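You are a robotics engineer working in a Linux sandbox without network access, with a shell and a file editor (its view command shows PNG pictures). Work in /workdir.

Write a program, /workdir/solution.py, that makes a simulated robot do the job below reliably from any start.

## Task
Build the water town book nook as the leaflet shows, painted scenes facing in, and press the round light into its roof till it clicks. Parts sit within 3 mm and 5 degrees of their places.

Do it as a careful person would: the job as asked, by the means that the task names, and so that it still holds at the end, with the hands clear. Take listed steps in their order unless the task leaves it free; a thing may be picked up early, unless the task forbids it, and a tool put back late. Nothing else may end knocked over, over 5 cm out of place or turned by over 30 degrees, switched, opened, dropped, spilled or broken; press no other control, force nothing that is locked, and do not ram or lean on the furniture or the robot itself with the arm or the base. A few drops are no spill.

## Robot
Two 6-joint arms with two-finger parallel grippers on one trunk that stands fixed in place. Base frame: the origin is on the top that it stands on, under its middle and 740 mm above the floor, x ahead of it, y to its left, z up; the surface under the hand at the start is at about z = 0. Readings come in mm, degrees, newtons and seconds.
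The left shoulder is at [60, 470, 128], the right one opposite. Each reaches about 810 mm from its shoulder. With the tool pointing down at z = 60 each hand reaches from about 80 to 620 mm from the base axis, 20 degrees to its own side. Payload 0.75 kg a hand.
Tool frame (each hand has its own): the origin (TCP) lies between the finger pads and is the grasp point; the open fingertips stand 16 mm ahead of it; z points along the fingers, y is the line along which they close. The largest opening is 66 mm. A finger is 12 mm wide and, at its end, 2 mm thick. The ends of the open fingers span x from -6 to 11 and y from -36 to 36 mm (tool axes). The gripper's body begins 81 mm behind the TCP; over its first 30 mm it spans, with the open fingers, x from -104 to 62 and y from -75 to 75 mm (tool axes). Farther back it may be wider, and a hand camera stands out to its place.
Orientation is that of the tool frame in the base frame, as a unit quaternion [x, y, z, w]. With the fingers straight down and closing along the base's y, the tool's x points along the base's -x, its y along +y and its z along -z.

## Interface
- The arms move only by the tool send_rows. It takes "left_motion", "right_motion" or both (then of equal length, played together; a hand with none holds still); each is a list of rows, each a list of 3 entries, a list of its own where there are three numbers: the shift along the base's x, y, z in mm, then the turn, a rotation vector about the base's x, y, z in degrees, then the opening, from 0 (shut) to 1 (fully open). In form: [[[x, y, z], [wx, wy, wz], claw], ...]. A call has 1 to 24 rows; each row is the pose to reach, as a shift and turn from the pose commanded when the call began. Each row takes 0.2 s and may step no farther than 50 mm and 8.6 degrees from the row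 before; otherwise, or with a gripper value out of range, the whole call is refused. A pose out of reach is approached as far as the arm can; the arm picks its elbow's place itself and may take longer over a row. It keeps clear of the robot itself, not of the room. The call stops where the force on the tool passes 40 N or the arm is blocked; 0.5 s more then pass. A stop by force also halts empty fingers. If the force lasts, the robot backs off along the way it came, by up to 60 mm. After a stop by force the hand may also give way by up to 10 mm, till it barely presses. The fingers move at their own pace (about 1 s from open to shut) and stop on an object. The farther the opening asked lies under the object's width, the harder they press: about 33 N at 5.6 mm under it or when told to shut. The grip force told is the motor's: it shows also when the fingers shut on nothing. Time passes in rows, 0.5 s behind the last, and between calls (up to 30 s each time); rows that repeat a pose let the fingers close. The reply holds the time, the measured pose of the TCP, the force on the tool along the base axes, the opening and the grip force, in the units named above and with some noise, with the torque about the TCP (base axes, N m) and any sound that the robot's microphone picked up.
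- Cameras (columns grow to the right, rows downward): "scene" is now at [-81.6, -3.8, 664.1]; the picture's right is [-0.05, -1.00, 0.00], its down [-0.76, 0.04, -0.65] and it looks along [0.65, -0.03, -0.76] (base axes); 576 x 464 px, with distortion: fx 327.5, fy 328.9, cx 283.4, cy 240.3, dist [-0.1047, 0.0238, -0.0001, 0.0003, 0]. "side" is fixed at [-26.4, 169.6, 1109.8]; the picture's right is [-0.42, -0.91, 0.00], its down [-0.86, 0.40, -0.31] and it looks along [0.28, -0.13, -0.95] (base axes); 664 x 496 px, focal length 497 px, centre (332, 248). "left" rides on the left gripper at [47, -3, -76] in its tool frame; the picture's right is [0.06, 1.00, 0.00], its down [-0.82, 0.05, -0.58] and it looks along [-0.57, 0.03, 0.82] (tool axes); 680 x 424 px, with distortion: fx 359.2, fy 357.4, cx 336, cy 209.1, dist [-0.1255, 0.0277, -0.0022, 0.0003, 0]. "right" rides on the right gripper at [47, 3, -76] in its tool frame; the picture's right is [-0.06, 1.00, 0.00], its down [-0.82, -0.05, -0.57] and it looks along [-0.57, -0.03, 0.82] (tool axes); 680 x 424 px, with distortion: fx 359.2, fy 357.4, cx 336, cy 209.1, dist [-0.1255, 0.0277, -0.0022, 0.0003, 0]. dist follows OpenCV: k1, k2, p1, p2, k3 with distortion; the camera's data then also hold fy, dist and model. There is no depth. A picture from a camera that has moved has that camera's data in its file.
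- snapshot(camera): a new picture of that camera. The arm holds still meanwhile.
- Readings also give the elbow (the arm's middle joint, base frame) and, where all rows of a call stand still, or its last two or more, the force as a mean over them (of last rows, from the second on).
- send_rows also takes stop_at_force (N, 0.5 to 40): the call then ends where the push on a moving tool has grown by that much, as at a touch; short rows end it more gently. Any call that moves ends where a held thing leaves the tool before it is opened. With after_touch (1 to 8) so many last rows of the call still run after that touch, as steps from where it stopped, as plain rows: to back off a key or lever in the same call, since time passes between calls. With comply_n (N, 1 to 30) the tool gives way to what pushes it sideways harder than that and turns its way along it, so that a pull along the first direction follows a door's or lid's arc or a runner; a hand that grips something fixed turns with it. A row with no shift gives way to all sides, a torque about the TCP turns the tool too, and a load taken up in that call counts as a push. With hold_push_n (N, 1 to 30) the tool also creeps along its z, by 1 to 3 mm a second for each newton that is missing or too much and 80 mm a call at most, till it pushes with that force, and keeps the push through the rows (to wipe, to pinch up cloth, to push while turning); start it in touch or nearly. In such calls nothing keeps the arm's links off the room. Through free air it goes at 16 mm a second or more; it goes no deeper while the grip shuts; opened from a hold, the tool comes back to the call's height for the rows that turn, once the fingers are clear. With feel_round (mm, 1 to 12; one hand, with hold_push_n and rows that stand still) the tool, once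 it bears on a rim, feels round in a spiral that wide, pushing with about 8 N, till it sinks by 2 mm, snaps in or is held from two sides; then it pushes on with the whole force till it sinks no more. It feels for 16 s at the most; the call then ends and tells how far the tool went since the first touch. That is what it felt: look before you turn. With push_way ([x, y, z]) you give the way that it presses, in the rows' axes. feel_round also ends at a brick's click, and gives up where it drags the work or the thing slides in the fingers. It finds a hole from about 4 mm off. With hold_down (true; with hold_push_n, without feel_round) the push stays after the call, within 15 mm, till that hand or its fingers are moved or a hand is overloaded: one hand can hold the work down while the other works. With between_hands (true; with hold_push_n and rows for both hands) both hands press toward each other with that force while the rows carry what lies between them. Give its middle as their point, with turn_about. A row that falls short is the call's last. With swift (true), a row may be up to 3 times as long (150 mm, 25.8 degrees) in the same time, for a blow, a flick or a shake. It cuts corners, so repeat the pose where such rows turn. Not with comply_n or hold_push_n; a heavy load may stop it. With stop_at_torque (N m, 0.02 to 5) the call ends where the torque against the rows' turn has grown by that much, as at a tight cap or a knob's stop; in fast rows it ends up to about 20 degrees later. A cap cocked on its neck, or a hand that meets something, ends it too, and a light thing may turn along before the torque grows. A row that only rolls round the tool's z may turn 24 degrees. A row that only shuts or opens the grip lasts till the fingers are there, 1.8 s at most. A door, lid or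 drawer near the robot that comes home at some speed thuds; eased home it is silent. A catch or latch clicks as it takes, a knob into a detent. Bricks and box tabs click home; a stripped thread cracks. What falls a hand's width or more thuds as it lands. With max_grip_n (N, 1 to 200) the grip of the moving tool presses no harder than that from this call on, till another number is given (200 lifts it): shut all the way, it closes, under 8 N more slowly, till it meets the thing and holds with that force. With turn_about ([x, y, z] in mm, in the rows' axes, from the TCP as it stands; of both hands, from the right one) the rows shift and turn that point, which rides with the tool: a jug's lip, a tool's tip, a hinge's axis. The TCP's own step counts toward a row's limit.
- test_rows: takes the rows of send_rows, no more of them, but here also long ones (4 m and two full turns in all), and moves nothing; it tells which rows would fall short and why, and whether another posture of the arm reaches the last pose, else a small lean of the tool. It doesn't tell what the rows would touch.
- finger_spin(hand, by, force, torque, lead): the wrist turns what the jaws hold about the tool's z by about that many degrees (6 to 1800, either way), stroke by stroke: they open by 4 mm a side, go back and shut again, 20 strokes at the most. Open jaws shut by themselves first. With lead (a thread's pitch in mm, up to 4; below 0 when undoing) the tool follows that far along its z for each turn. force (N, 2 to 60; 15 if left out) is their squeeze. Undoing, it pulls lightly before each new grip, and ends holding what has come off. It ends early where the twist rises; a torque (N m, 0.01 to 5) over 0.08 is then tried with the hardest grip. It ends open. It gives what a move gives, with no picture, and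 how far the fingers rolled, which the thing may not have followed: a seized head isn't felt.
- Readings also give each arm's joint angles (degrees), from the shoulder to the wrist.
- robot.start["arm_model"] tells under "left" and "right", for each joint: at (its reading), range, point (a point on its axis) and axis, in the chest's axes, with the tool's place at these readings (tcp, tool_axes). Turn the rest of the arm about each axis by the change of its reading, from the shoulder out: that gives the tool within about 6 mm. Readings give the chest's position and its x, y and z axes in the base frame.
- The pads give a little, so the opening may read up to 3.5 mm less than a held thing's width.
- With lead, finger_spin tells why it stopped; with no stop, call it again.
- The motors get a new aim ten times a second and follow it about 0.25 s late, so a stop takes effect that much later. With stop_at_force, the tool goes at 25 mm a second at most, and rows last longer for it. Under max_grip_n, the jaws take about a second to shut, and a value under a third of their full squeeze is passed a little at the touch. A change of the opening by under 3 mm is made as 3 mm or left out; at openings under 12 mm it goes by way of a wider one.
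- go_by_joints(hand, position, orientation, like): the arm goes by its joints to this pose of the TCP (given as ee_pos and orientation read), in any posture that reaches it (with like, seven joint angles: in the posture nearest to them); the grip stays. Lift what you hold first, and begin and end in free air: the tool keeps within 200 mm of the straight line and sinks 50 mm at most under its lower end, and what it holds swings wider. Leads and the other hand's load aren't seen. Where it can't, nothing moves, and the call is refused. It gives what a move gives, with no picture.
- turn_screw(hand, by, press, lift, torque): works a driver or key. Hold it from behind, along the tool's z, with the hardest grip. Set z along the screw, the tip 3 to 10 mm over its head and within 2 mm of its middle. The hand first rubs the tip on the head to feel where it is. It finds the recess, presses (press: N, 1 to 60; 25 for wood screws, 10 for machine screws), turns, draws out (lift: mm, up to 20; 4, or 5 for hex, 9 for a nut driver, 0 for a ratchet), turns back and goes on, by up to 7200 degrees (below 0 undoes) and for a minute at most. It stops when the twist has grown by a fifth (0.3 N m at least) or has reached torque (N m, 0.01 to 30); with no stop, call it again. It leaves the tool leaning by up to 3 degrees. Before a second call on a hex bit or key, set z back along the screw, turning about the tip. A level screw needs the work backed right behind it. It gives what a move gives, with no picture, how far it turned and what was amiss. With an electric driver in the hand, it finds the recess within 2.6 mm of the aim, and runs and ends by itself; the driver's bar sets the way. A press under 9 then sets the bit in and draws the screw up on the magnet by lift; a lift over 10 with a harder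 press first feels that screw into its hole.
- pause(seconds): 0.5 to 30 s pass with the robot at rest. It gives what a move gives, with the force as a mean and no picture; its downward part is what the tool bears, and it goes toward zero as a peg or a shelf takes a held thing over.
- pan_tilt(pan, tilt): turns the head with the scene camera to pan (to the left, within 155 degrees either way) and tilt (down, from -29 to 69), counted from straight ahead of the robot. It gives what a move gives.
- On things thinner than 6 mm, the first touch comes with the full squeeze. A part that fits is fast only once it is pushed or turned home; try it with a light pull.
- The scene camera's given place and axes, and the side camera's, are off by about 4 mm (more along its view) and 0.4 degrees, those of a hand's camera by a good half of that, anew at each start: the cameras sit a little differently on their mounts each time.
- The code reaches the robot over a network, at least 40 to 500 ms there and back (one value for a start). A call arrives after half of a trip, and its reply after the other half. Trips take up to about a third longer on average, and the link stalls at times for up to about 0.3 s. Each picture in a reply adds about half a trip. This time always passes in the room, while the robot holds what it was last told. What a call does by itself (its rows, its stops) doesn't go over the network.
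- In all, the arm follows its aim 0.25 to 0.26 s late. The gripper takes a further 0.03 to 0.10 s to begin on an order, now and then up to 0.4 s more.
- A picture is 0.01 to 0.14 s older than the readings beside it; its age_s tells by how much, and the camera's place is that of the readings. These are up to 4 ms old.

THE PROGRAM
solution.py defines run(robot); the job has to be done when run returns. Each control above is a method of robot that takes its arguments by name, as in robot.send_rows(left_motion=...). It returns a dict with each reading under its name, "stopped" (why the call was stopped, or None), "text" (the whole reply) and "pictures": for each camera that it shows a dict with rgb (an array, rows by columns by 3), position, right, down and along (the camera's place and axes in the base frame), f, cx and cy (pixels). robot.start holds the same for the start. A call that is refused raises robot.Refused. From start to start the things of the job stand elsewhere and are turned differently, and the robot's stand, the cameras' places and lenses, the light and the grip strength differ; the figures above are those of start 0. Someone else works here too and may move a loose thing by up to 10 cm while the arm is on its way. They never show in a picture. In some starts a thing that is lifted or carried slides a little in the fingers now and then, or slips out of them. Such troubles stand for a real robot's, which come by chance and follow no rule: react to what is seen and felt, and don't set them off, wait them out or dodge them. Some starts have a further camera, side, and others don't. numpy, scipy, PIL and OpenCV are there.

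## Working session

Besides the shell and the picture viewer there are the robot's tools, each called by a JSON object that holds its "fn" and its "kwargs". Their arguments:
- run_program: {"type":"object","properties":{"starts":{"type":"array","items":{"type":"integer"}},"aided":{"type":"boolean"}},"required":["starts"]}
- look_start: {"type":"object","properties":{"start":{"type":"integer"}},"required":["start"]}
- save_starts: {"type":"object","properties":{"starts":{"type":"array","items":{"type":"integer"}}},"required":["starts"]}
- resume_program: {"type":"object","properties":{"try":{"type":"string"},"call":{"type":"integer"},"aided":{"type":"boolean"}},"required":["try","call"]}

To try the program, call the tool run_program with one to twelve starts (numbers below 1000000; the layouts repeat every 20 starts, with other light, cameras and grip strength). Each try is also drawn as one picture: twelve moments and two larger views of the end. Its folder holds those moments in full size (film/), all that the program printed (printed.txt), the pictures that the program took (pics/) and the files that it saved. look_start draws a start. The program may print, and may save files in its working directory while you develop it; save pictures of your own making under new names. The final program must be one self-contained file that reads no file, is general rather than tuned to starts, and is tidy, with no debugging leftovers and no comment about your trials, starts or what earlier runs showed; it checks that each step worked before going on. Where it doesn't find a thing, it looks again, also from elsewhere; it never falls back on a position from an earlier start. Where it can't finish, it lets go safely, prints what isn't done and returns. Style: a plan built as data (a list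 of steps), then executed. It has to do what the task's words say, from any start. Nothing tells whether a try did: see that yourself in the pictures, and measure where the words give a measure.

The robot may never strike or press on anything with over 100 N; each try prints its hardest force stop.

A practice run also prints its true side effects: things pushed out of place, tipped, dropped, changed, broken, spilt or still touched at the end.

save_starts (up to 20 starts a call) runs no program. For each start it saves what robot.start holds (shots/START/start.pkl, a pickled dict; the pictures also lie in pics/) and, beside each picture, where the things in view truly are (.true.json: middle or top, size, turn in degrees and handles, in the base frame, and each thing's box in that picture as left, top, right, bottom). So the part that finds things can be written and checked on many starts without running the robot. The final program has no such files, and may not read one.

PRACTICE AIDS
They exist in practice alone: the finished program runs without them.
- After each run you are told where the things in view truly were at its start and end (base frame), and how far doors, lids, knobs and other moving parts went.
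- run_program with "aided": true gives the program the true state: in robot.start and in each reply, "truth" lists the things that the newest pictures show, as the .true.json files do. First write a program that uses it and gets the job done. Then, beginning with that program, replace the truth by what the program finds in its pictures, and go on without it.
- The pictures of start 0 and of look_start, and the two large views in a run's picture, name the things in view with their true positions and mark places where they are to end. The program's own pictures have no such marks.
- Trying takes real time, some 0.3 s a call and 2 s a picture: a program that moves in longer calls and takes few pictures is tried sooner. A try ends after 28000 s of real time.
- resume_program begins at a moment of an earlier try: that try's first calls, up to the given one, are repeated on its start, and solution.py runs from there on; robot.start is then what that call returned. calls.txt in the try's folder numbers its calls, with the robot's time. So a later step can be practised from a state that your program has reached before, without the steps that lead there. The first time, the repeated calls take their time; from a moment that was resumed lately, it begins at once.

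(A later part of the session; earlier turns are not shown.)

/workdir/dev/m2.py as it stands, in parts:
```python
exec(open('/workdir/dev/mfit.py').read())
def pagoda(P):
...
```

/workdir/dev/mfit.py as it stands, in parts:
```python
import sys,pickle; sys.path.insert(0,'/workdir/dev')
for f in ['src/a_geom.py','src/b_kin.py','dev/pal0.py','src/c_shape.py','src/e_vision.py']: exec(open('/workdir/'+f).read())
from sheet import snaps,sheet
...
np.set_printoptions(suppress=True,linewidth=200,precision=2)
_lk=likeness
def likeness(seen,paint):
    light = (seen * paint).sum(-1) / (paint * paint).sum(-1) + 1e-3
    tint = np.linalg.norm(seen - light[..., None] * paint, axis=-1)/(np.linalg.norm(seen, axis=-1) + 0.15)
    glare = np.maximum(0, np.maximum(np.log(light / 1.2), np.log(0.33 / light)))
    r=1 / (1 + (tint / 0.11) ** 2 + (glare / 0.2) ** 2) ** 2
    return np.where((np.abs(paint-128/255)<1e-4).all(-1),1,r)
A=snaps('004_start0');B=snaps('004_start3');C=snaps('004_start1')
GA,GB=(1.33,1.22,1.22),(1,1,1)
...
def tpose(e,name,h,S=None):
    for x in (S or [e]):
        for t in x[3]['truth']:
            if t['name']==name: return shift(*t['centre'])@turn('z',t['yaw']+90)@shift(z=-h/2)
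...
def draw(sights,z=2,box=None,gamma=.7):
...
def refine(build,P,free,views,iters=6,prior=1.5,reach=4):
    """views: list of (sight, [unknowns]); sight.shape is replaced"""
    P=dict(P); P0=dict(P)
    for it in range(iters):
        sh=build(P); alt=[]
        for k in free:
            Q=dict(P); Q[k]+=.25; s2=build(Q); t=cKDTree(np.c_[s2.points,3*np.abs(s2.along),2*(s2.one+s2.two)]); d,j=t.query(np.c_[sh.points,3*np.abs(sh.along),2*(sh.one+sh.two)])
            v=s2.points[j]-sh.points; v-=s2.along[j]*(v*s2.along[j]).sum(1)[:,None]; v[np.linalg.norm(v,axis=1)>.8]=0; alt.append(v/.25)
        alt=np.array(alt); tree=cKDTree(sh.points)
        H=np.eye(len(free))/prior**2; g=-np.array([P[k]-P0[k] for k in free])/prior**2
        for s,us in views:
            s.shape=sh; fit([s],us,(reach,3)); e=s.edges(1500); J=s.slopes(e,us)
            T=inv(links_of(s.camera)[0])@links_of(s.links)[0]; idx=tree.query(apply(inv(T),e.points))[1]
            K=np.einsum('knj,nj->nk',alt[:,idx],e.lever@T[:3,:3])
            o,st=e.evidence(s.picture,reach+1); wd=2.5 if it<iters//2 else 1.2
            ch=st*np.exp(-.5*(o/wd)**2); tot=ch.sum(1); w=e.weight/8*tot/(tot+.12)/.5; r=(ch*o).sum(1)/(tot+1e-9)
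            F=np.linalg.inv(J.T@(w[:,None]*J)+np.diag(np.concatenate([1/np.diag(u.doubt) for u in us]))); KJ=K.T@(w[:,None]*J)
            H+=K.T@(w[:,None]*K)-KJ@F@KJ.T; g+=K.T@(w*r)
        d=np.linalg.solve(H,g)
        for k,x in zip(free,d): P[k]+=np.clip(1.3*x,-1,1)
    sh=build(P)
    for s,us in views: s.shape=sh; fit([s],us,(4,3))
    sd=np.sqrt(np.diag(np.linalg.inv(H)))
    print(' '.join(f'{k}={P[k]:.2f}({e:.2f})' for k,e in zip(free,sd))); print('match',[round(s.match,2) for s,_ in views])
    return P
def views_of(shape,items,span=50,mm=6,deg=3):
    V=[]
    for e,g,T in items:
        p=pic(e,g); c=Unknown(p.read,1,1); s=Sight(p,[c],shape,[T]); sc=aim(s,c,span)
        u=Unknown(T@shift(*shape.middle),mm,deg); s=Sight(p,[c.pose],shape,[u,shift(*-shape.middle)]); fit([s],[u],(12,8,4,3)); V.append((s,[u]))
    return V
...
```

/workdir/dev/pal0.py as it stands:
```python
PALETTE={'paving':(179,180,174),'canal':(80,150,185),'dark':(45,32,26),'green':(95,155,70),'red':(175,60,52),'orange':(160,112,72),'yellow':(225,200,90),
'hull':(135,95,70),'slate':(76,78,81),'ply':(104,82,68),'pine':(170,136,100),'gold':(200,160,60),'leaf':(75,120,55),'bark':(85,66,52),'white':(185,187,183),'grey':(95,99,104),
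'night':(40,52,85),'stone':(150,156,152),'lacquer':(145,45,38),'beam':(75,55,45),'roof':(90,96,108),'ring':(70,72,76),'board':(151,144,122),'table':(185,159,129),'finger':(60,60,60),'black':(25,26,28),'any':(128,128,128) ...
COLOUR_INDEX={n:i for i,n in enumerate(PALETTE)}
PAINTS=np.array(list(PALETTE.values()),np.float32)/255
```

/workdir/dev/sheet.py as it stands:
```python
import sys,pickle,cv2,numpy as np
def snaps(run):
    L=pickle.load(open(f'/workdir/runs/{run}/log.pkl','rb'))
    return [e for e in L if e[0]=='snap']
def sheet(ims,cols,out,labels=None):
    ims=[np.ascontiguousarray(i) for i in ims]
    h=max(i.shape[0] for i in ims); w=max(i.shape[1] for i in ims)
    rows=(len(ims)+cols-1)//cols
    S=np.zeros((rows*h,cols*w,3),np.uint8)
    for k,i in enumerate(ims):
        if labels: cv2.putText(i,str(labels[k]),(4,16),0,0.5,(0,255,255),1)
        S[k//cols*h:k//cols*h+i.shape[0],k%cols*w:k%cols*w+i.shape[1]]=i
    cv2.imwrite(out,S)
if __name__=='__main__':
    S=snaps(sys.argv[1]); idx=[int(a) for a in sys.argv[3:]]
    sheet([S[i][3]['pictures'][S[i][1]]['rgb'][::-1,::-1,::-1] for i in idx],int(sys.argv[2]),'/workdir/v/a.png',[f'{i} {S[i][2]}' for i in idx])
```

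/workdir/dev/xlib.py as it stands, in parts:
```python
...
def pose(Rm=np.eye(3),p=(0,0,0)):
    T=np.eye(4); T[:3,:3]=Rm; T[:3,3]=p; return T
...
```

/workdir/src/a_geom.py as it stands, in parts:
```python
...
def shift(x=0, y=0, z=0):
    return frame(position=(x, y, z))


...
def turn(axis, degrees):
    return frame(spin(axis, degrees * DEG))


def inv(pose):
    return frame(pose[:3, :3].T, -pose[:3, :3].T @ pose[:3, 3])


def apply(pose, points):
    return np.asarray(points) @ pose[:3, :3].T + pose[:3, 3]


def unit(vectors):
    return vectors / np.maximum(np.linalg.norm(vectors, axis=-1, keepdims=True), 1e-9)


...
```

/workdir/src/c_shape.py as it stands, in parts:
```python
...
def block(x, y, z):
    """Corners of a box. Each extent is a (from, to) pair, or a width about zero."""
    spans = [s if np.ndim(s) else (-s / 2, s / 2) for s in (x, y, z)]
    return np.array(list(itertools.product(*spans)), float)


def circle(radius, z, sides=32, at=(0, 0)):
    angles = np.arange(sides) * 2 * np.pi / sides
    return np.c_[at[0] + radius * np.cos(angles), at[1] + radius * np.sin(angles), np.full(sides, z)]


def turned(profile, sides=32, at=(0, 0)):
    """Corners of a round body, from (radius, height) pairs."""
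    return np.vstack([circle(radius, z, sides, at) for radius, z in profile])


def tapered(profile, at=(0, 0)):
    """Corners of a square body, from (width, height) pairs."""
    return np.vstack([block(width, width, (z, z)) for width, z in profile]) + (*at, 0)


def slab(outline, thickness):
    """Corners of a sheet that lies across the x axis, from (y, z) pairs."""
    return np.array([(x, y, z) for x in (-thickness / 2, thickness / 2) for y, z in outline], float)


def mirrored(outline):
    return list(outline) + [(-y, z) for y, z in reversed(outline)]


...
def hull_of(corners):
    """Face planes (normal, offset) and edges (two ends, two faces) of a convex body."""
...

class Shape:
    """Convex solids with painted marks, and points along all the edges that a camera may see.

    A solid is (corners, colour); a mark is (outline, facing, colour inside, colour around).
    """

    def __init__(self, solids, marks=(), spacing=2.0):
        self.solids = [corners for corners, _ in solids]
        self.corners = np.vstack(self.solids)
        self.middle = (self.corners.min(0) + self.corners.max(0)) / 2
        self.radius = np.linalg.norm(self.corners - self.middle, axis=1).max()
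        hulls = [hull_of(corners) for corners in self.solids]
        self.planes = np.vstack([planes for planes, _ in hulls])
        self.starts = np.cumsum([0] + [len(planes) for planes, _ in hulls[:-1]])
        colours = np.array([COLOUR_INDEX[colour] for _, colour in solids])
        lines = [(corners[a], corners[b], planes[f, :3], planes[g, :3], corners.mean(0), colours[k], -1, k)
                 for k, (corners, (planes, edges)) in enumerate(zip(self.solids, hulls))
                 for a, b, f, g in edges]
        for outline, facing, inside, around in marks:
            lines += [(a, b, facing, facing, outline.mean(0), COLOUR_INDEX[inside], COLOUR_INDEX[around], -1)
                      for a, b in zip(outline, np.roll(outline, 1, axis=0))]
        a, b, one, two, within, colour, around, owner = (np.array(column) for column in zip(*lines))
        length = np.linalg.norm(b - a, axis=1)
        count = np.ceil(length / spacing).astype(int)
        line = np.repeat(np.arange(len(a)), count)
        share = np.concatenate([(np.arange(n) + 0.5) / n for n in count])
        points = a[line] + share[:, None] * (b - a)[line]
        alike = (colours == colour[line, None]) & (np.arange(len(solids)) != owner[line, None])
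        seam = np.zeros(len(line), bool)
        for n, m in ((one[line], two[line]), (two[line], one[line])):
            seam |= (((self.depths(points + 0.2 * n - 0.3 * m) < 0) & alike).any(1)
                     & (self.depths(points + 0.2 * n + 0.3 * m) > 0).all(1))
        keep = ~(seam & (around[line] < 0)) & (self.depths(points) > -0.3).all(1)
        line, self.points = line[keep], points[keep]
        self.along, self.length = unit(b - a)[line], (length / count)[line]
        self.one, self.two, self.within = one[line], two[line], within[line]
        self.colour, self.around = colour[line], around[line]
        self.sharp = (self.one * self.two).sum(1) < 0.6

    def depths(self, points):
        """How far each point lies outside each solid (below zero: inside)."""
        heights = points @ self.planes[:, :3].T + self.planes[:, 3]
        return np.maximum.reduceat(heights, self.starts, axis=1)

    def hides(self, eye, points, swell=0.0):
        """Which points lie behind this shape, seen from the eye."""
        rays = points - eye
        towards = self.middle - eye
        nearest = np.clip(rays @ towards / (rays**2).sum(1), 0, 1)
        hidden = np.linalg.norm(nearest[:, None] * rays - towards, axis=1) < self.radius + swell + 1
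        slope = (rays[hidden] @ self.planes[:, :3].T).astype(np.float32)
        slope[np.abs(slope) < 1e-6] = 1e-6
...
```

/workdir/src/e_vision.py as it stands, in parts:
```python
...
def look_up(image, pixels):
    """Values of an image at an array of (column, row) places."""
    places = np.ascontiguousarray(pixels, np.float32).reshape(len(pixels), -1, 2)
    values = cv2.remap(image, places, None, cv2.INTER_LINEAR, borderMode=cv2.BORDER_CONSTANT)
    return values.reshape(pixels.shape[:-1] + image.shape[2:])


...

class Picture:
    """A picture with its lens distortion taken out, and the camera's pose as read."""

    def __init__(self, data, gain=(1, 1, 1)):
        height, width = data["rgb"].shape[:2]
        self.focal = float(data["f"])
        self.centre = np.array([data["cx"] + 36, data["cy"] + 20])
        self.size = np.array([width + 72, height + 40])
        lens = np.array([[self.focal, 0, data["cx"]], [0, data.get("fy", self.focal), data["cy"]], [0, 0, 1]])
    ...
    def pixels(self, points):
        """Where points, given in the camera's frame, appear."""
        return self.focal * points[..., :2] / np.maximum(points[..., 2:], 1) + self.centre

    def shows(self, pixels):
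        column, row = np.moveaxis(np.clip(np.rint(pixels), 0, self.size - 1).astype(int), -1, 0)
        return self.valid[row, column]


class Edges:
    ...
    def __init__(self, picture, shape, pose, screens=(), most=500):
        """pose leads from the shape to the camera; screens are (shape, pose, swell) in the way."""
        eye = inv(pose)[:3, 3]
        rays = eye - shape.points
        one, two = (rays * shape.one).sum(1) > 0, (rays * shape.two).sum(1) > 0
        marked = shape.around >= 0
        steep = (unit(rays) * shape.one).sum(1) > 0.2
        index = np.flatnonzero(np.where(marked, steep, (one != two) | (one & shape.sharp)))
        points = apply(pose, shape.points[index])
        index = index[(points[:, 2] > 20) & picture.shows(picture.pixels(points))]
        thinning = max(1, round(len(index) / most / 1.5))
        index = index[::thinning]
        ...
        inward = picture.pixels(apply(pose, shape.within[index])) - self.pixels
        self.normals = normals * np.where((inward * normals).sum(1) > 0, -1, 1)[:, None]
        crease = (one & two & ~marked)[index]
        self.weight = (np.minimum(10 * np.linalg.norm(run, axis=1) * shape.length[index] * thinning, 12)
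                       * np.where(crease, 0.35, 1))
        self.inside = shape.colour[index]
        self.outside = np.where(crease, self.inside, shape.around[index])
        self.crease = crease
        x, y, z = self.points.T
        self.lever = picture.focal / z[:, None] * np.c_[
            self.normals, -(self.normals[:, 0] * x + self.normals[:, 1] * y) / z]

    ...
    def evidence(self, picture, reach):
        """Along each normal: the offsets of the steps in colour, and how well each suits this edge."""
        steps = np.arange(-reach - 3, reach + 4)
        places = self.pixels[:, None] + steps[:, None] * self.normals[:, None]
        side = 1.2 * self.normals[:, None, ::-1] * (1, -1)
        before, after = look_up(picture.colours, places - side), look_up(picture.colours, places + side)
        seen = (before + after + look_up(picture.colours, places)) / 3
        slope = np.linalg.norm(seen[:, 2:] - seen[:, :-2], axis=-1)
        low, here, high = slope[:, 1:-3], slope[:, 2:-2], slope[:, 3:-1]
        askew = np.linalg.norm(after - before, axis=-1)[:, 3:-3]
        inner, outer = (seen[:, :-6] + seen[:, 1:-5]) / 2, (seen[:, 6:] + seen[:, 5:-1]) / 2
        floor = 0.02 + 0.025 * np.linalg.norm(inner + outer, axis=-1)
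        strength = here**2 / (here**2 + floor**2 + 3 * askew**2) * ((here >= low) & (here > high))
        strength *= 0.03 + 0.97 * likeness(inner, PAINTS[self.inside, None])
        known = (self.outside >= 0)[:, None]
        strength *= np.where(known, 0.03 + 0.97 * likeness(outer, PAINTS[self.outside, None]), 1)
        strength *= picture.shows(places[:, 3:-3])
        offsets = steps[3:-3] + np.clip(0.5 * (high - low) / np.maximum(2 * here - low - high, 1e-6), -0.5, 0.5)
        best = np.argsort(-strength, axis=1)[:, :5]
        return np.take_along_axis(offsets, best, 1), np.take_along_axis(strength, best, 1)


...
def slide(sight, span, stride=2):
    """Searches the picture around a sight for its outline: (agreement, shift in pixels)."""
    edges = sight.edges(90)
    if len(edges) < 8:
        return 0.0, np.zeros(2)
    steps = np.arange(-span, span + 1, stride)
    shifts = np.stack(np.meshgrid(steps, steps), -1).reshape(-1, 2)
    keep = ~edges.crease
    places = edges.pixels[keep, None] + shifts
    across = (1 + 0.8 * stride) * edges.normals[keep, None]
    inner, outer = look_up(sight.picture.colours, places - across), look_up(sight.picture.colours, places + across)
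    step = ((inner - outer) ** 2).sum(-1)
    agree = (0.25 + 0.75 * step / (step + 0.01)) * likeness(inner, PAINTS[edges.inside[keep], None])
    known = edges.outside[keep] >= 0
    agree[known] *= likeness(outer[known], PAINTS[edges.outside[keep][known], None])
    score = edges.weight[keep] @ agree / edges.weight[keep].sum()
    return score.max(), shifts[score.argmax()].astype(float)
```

View /workdir/v/a.png

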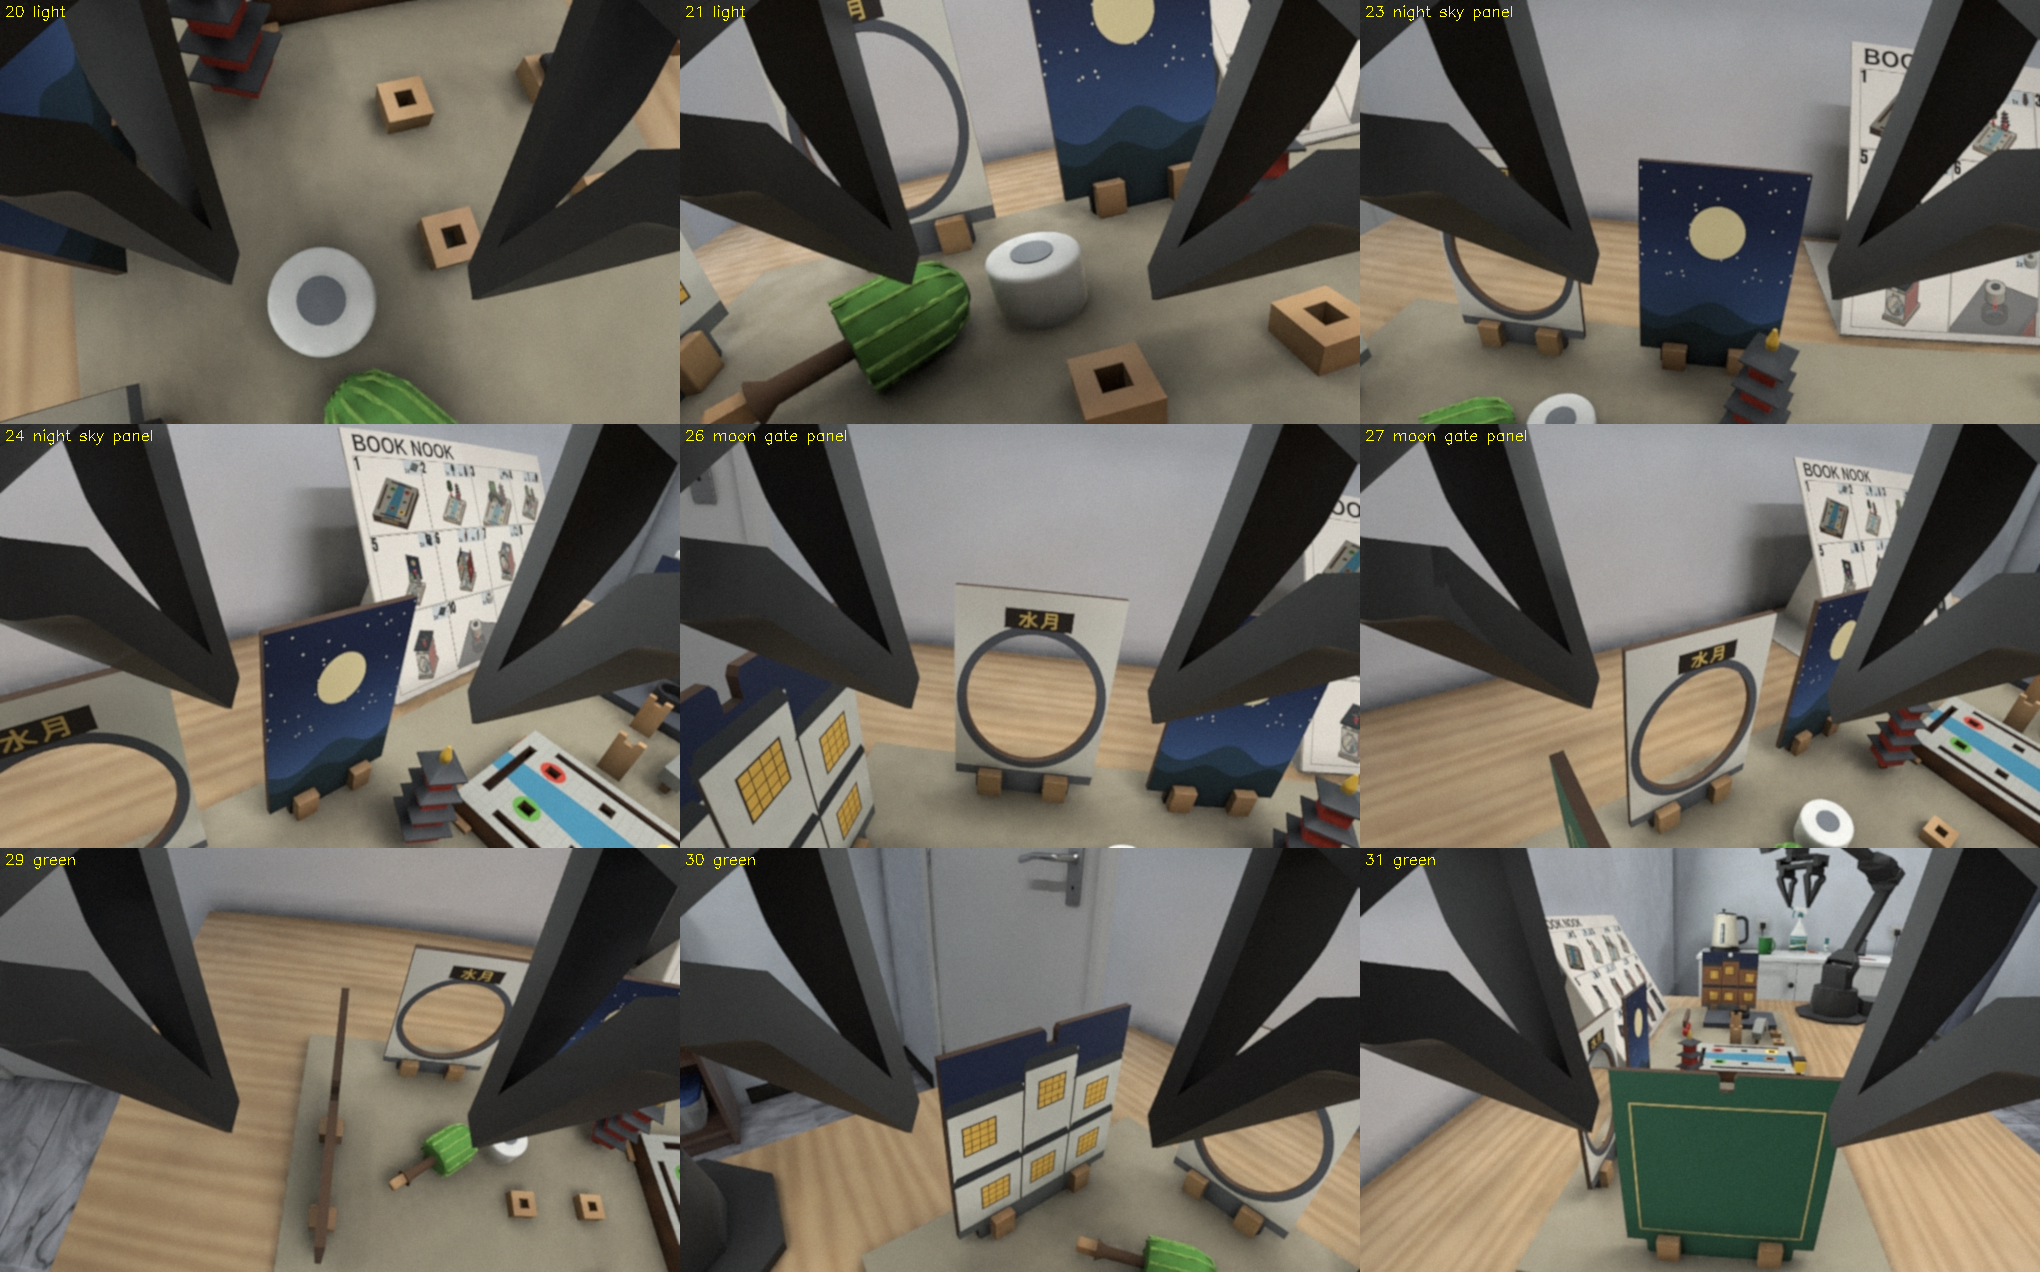

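```bash
cd /workdir && python - <<'E'
s=open('src/c_shape.py').read()
i=s.index('class Shape:'); j=s.index('    def depths(')
s=s[:i]+'''class Shape:
    """Convex solids, with points along all the edges that a camera may see.

    A solid is (corners, colour). A coat (facing, from height, colour) repaints the faces that look
    one way. A mark is a flat figure on a face: (outline, facing, colour inside, colour around).
    """

    def __init__(self, solids, marks=(), coats=(), spacing=2.0):
        self.solids = [corners for corners, _ in solids]
        self.corners = np.vstack(self.solids)
        self.middle = (self.corners.min(0) + self.corners.max(0)) / 2
        self.radius = np.linalg.norm(self.corners - self.middle, axis=1).max()
        hulls = [hull_of(corners) for corners in self.solids]
        self.planes = np.vstack([planes for planes, _ in hulls])
        self.starts = np.cumsum([0] + [len(planes) for planes, _ in hulls[:-1]])
        paints = np.array([PAINT[colour] for _, colour in solids])
        lines = [(corners[a], corners[b], planes[[f, g], :3], corners.mean(0), paints[[k, k]], k)
                 for k, (corners, (planes, edges)) in enumerate(zip(self.solids, hulls))
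                 for a, b, f, g in edges]
        lines += [(a, b, [facing, facing], outline.mean(0), [PAINT[inside], PAINT[around]], -1)
                  for outline, facing, inside, around in marks
                  for a, b in zip(outline, np.roll(outline, 1, axis=0))]
        a, b, faces, within, colours, owner = (np.array(column) for column in zip(*lines))
        length = np.linalg.norm(b - a, axis=1)
        count = np.ceil(length / spacing).astype(int)
        line = np.repeat(np.arange(len(a)), count)
        share = np.concatenate([(np.arange(n) + 0.5) / n for n in count])
        points = a[line] + share[:, None] * (b - a)[line]
        twins = (paints == colours[line, :1]) & (np.arange(len(solids)) != owner[line, None])
        seam = np.zeros(len(line), bool)
        for one, two in (faces[line].swapaxes(0, 1), faces[line, ::-1].swapaxes(0, 1)):
            seam |= (((self.depths(points + 0.2 * one - 0.3 * two) < 0) & twins).any(1)
                     & (self.depths(points + 0.2 * one + 0.3 * two) > 0).all(1))
        keep = (~seam | (owner[line] < 0)) & (self.depths(points) > -0.3).all(1)
        line, self.points = line[keep], points[keep]
        self.along, self.length = unit(b - a)[line], (length / count)[line]
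        self.faces, self.within, self.colours = faces[line], within[line], colours[line]
        self.marked = owner[line] < 0
        self.sharp = (self.faces[:, 0] * self.faces[:, 1]).sum(1) < 0.6
        for facing, height, colour in coats:
            covered = (self.points[:, 2] >= height) & ~self.marked
            self.colours[(self.faces @ facing > 0.99) & covered[:, None]] = PAINT[colour]

'''+s[j:]
open('src/c_shape.py','w').write(s)
s=open('src/e_vision.py').read()
i=s.index('def likeness'); j=s.index('class Picture')
s=s[:i]+'''def likeness(seen, paints):
    """From 0 to 1: may these colours be those paints, lit or shaded?"""
    paint = COLOURS[paints]
    light = (seen * paint).sum(-1) / (paint * paint).sum(-1) + 1e-3
    tint = np.linalg.norm(seen - light[..., None] * paint, axis=-1) / (np.linalg.norm(seen, axis=-1) + 0.15)
    glare = np.maximum(0, np.maximum(np.log(light / 1.2), np.log(0.36 / light)))
    return np.where(paints == PAINT["any"], 1, 1 / (1 + (tint / 0.1) ** 2 + (glare / 0.2) ** 2) ** 2)


'''+s[j:]
i=s.index('        rays = eye - shape.points'); j=s.index('        x, y, z = self.points.T')
s=s[:i]+'''        facing = np.einsum("nj,nkj->nk", unit(eye - shape.points), shape.faces)
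        front, back = facing.max(1), facing.min(1)
        index = np.flatnonzero(np.where(shape.marked, front > 0.2, (front > 0) & ((back <= 0) | shape.sharp)))
        points = apply(pose, shape.points[index])
        index = index[(points[:, 2] > 20) & picture.shows(picture.pixels(points))]
        thinning = max(1, round(len(index) / most / 1.5))
        index = index[::thinning]
        index = index[~shape.hides(eye, shape.points[index], -0.2)]
        for screen, screen_pose, swell in screens:
            into = inv(screen_pose)
            index = index[~screen.hides(into[:3, 3], apply(into @ pose, shape.points[index]), swell)]
        main, marked = facing[index].argmax(1), shape.marked[index]
        fold = (back[index] > 0) & ~marked
        self.inside = shape.colours[index, main]
        self.outside = np.where(marked | (fold & (back[index] > 0.3)), shape.colours[index, 1 - main], PAINT["any"])
        self.crease = fold & (self.inside == shape.colours[index, 1 - main])
        self.points = apply(pose, shape.points[index])
        self.pixels = picture.pixels(self.points)
        run = picture.pixels(self.points + 0.1 * shape.along[index] @ pose[:3, :3].T) - self.pixels
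        normals = unit(run[:, ::-1] * (1, -1))
        within = np.where(fold[:, None], shape.points[index] - shape.faces[index, 1 - main], shape.within[index])
        inward = picture.pixels(apply(pose, within)) - self.pixels
        self.normals = normals * np.where((inward * normals).sum(1) > 0, -1, 1)[:, None]
        self.weight = (np.minimum(10 * np.linalg.norm(run, axis=1) * shape.length[index] * thinning, 12)
                       * np.where(self.crease, 0.35, 1))
'''+s[j:]
s=s.replace("""        strength *= 0.03 + 0.97 * likeness(inner, PAINTS[self.inside, None])
        known = (self.outside >= 0)[:, None]
        strength *= np.where(known, 0.03 + 0.97 * likeness(outer, PAINTS[self.outside, None]), 1)
""","""        strength *= 0.03 + 0.97 * likeness(inner, self.inside[:, None])
        strength *= 0.03 + 0.97 * likeness(outer, self.outside[:, None])
""")
s=s.replace("""likeness(inner, PAINTS[edges.inside[keep], None])
    known = edges.outside[keep] >= 0
    agree[known] *= likeness(outer[known], PAINTS[edges.outside[keep][known], None])
""","""likeness(inner, edges.inside[keep, None])
    agree *= likeness(outer, edges.outside[keep, None])
""")
open('src/e_vision.py','w').write(s)
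s=open('dev/mfit.py').read()
i=s.index('_lk=likeness'); j=s.index("A=snaps"); s=s[:i]+s[j:]
s=s.replace("2*(s2.one+s2.two)","2*s2.faces.sum(1)").replace("2*(sh.one+sh.two)","2*sh.faces.sum(1)").replace("M,3)","M,spacing=3)").replace("[round(s.match,2) for s,_ in views]","np.array([s.match for s,_ in views])")
s+='''
def colours(V,acc=None):
    acc={} if acc is None else acc
    for s,_ in V:
        e=s.edges(1500); names=list(PAINT)
        c=look_up(s.picture.colours,(e.pixels-3*e.normals)[:,None])[:,0]*255
        for k in set(e.inside): acc.setdefault(names[k],[]).append(np.median(c[e.inside==k],0))
    for k,v in acc.items(): print('   ',k,np.round(v).astype(int).tolist())
'''
open('dev/mfit.py','w').write(s)
s=open('dev/pal0.py').read().replace('COLOUR_INDEX','PAINT').replace('PAINTS','COLOURS').replace("'window'","'jade':(50,105,75),'brick':(140,95,68),'plaster':(170,172,160),'moon':(190,185,140),'hill':(35,55,62),'window'")
open('dev/pal0.py','w').write(s)
E
cat > dev/m3.py <<'E'
exec(open('/workdir/dev/mfit.py').read())
def bridge(P):
    ys=P['r']*np.cos(np.radians([0,22.5,45,67.5,90])); zs=14+P['rz']*np.sin(np.radians([0,22.5,45,67.5,90]))
    top=lambda y:np.interp(y,[0,P['y1'],40],[46,P['z1'],P['z2']])
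    S=[]
    for s in(-1,1):
        S.append((tapered([(8,0),(8,14)],(0,30*s)),'ply'))
        S.append((slab([(s*y,z) for y,z in[(ys[0],14),(40,14),(40,P['z2']),(P['y1'],P['z1']),(ys[0],top(ys[0]))]],20),'stone'))
        for k in range(4): S.append((slab([(s*y,z) for y,z in[(ys[k],zs[k]),(ys[k+1],zs[k+1]),(ys[k+1],top(ys[k+1])),(ys[k],top(ys[k]))]],20),'stone'))
    return Shape(S)
P=dict(r=17,rz=17,y1=21,z1=40,z2=25)
V=views_of(bridge(P),[(e,GA,tpose(e,'arched bridge',46)@shift(z=23)@turn('x',-9)@shift(z=-23)) for e in A[9:14]],deg=3)
P=refine(bridge,P,list(P),V,10,reach=4); colours(V)
ims=[draw([V[i][0]],box=400) for i in(0,3)]
def beam(P):
    S=[(block(P['t'],105,(P['z1'],44)),'beam'),(slab(mirrored([(P['l2'],P['z0']),(P['l1'],P['z1'])]),P['t']),'beam')]
    for y in(-P['d'],0,P['d']): S.append((turned([(P['r0'],0),(7.5,P['a']),(7.5,P['h']-P['a']),(P['r0'],P['h'])],16,(0,y)),'red'))
    return Shape(S)
P=dict(t=8,z1=32.5,z0=26.5,l1=47,l2=43,d=26,r0=4,a=4,h=19)
V=views_of(beam(P),[(e,GA,tpose(e,'lantern beam',44)) for e in A[14:18]])
P=refine(beam,P,list(P),V,10,reach=4); colours(V)
ims+=[draw([V[i][0]],box=400) for i in(0,3)]
def roof(P):
    up=(0,0,1)
    return Shape([(block(175,119,(0,P['h'])),'roof'),(turned([(P['r'],P['h']),(P['r'],28)],32),'ring')],[(circle(P['ri'],28),up,'any','ring')],spacing=3)
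P=dict(h=14,r=25,ri=20.5)
V=views_of(roof(P),[(e,GA,tpose(e,'nook roof',28)) for e in A[18:23]])
P=refine(roof,P,list(P),V,10,reach=4); colours(V)
ims+=[draw([V[i][0]],box=400) for i in(0,1,2,3,4)]
def light(P):
    return Shape([(turned([(20-P['c0'],0),(20,P['c0']),(20,26-P['c']),(20-P['c'],26)],32),'white')],[(circle(P['r'],26),(0,0,1),'grey','white')])
P=dict(c0=1,c=1.5,r=9)
V=views_of(light(P),[(e,GB,tpose(e,'round light',26)) for e in B[20:23]])
P=refine(light,P,list(P),V,10,reach=4); colours(V)
ims+=[draw([V[i][0]],box=400) for i in(1,)]
sheet(ims,5,'v/b.png')
E
python dev/m3.py
```

```text
r=17.88(0.08) rz=18.36(0.11) y1=13.99(0.12) z1=44.13(0.12) z2=26.71(0.11)
match [0.55 0.89 0.67 0.45 0.59]
    ply [[65, 46, 30], [71, 54, 38], [65, 51, 42], [74, 71, 67]]
    stone [[100, 95, 90], [155, 156, 157], [144, 146, 145], [96, 95, 89], [141, 142, 144]]
t=8.13(0.06) z1=32.37(0.17) z0=26.40(0.12) l1=47.01(0.35) l2=42.97(0.33) d=26.15(0.08) r0=3.01(0.34) a=4.47(0.26) h=18.01(0.43)
match [0.71 0.71 0.53 0.7 ]
    beam [[59, 40, 31], [77, 60, 54], [90, 70, 64], [106, 84, 76]]
    red [[107, 33, 29], [112, 42, 40], [96, 54, 49], [119, 37, 31]]
h=13.95(0.08) r=25.08(0.04) ri=20.55(0.03)
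match [0.8  0.85 0.69 0.8  0.73]
    any [[52, 54, 59], [15, 16, 19], [28, 30, 34], [12, 15, 17], [18, 19, 21]]
    roof [[93, 96, 107], [80, 83, 92], [78, 82, 91], [80, 84, 93], [92, 96, 106]]
    ring [[76, 77, 84], [68, 69, 74], [67, 68, 74], [72, 75, 80], [29, 30, 33]]
c0=2.42(0.27) c=1.72(0.22) r=9.11(0.06)
match [1.   0.55 0.88]
    white [[163, 164, 161], [107, 102, 93], [159, 159, 152]]
    grey [[87, 91, 96], [135, 140, 145], [108, 112, 116]]
```

View /workdir/v/b.png

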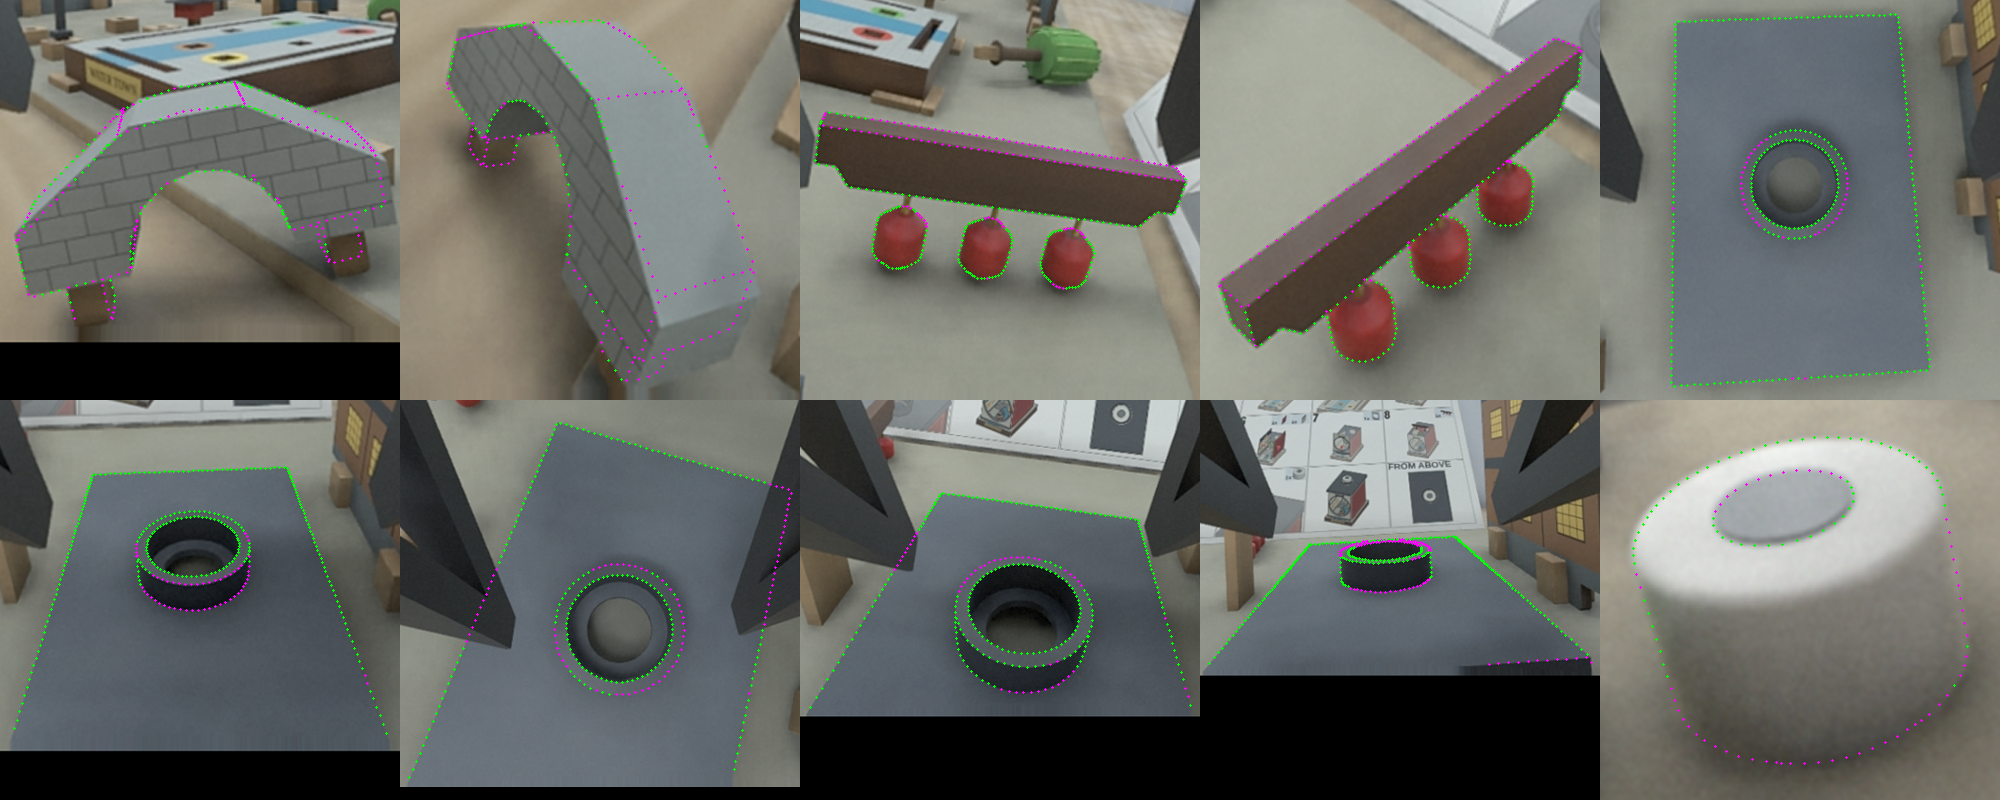

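```bash
cd /workdir && python - <<'E'
s=open('src/e_vision.py').read()
i=s.index('def likeness'); j=s.index('class Picture')
s=s[:i]+'''def likeness(seen, paints):
    """From 0 to 1: may these colours be those paints, somewhere between shaded and lit?"""
    lit, shaded = COLOURS[paints, 0], COLOURS[paints, 1]
    share = np.clip((seen.sum(-1) - shaded.sum(-1)) / (lit - shaded).sum(-1), 0, 1)
    paint = shaded + share[..., None] * (lit - shaded)
    light = (seen * paint).sum(-1) / (paint * paint).sum(-1) + 1e-3
    tint = np.linalg.norm(seen - light[..., None] * paint, axis=-1) / (np.linalg.norm(seen, axis=-1) + 0.15)
    return np.where(paints == PAINT["any"], 1, 1 / (1 + (tint / 0.09) ** 2 + (np.log(light) / 0.4) ** 2) ** 2)


'''+s[j:]
open('src/e_vision.py','w').write(s)
open('dev/pal0.py','w').write('''PALETTE={'any':((255,255,255),(0,0,0)),'paving':((185,186,180),(120,120,115)),'canal':((85,155,190),(55,105,130)),'dark':((75,55,45),(20,14,11)),'green':((100,160,75),(65,110,50)),'red':((180,65,58),(100,30,26)),
'orange':((175,125,80),(115,80,50)),'yellow':((228,203,95),(150,130,55)),'hull':((145,105,85),(70,45,25)),'slate':((90,92,96),(30,30,30)),'ply':((110,88,74),(50,35,24)),'pine':((180,145,108),(80,58,35)),
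'gold':((205,165,65),(120,90,25)),'leaf':((85,135,65),(30,58,20)),'bark':((95,75,62),(42,31,22)),'white':((205,207,203),(85,82,75)),'grey':((135,140,145),(80,84,88)),'night':((50,65,105),(22,28,48)),
'stone':((158,160,160),(80,78,72)),'lacquer':((145,45,38),(60,20,16)),'beam':((106,84,76),(48,32,25)),'roof':((95,99,110),(30,31,35)),'ring':((78,80,86),(15,16,19)),'board':((160,153,130),(100,95,80)),'table':((195,168,138),(120,100,78)),
'finger':((70,70,70),(14,14,14)),'jade':((55,110,80),(25,60,40)),'brick':((140,95,68),(75,50,35)),'plaster':((175,177,168),(100,100,92)),'moon':((195,190,145),(120,115,85)),'hill':((42,65,72),(18,28,30)),'window':((205,170,75),(125,100,35))}
PAINT={n:i for i,n in enumerate(PALETTE)}
COLOURS=np.array(list(PALETTE.values()),np.float32)/255
''')
E
cat > dev/m4.py <<'E'
exec(open('/workdir/dev/mfit.py').read())
src=open('dev/m3.py').read(); exec(src[src.index('def bridge'):src.index('P=dict(r=17')])
P=dict(r=17.5,rz=17.5,y1=21.5,z1=40.3,z2=24)
V=views_of(bridge(P),[(e,GA,tpose(e,'arched bridge',46)@shift(z=23)@turn('x',-9)@shift(z=-23)) for e in A[9:14]],deg=3)
P=refine(bridge,P,list(P),V,10,reach=4,prior=.5); colours(V)
ims=[draw([V[i][0]],box=400) for i in(0,3)]
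def panel(P,kind):
    w=P['w']; t=P['tab']; F=(-1,0,0); Bk=(1,0,0)
    S=[(slab(mirrored([(t-P['c'],0),(t,P['c']),(t,P['th'])]),5),'ply')]
    if kind in('sky','gate'): S.append((block(5,2*w,(P['th'],164)),'ply'))
    else:
        S.append((block(5,2*w,(P['th'],P['nz'])),'ply'))
        for s in(-1,1): S.append((slab([(s*w,P['nz']),(s*w,164),(P['ny']+s*P['nm'],164),(P['ny']+s*P['nw'],P['nc']),(P['ny']+s*P['nw'],P['nz'])],5),'ply'))
    cir=lambda r,z:circle(r,-2.5,40)[:,[2,0,1]]+(0,0,z)
    if kind=='sky': return Shape(S,[(cir(P['mr'],P['mz']),F,'moon','night')],[(F,0,'hill'),(F,50,'night'),(Bk,0,'any')],3)
    if kind=='gate': return Shape(S,[(cir(P['ro'],P['mz']),F,'slate','plaster'),(cir(P['ri'],P['mz']),F,'any','slate')],[(F,0,'slate'),(F,25,'plaster'),(Bk,0,'any')],3)
    return Shape(S,[],[(F,0,'slate'),(F,25,{'green':'plaster','red':'brick'}[kind]),(F,125,'night'),(Bk,0,{'green':'jade','red':'lacquer'}[kind])],3)
for kind,name,items,g,P,yaw,show in[('sky','night sky panel',B[23:26],GB,dict(w=52.5,tab=36.7,c=.5,th=14,mr=17,mz=125),0,(0,1)),('gate','moon gate panel',B[26:29],GB,dict(w=52.5,tab=36.7,c=.5,th=14,ro=49,ri=43,mz=82),0,(0,1)),
    ('green','green side wall',B[29:33],GB,dict(w=75,tab=59,c=.5,th=14,nz=152,ny=0,nm=7,nw=4.5,nc=161),90,(1,2)),('red','red side wall',A[23:28],GA,dict(w=75,tab=59,c=.5,th=14,nz=152,ny=0,nm=7,nw=4.5,nc=161),90,(1,3))]:
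    b=lambda P:panel(P,kind)
    V=views_of(b(P),[(e,g,tpose(e,name,164)@turn('z',yaw)) for e in items],deg=2)
    print(kind); P=refine(b,P,[k for k in P if k not in('w','c')],V,10,reach=5); colours(V)
    ims+=[draw([V[i][0]],box=400) for i in show]
sheet(ims,5,'v/b.png')
E
python dev/m4.py
```

```text
r=18.18(0.08) rz=18.62(0.11) y1=18.14(0.27) z1=41.89(0.19) z2=26.10(0.12)
match [0.58 0.99 0.88 0.61 0.57]
    ply [[69, 53, 40], [69, 52, 35], [57, 43, 31], [73, 70, 66]]
    stone [[97, 93, 88], [155, 156, 156], [144, 146, 145], [97, 94, 88], [134, 135, 134]]
sky
tab=36.20(0.52) th=13.34(0.56) mr=18.76(0.11) mz=118.50(0.17)
match [0.31 0.49 0.93]
    night [[33, 37, 53], [35, 39, 59]]
    ply [[63, 58, 62], [70, 59, 63], [77, 63, 53]]
    moon [[170, 159, 121], [192, 180, 139]]
    hill [[51, 42, 31], [37, 41, 41]]
gate
tab=36.54(0.39) th=18.22(0.43) ro=51.43(0.09) ri=45.30(0.09) mz=88.30(0.15)
match [0.46 0.65 0.88]
    any [[169, 147, 121], [144, 124, 100]]
    slate [[70, 68, 67], [76, 73, 70]]
    ply [[129, 121, 112], [102, 91, 78], [73, 60, 49]]
    plaster [[161, 155, 144], [171, 167, 155]]
green
tab=59.01(0.33) th=14.08(0.38) nz=151.81(0.42) ny=-0.02(0.27) nm=7.14(0.69) nw=4.52(0.22) nc=161.07(0.77)
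match [0.84 0.52 0.38 0.91]
    ply [[74, 60, 50], [76, 66, 61], [82, 80, 66], [57, 43, 34]]
    slate [[64, 65, 52], [49, 35, 26]]
    plaster [[164, 162, 150], [58, 43, 33]]
    night [[38, 42, 57], [57, 43, 35]]
    jade [[43, 70, 55]]
red
tab=58.99(0.23) th=14.05(0.29) nz=151.95(0.23) ny=-0.05(0.18) nm=6.30(0.34) nw=4.30(0.13) nc=160.73(0.62)
match [0.83 0.59 0.62 0.66 0.87]
    ply [[76, 61, 53], [79, 67, 55], [70, 56, 53], [100, 71, 63], [56, 42, 35]]
    slate [[55, 55, 47], [45, 45, 41]]
    brick [[103, 70, 48], [86, 59, 42]]
    night [[32, 38, 58], [28, 34, 53]]
    lacquer [[104, 36, 34]]<string>:15: RuntimeWarning: invalid value encountered in divide
```

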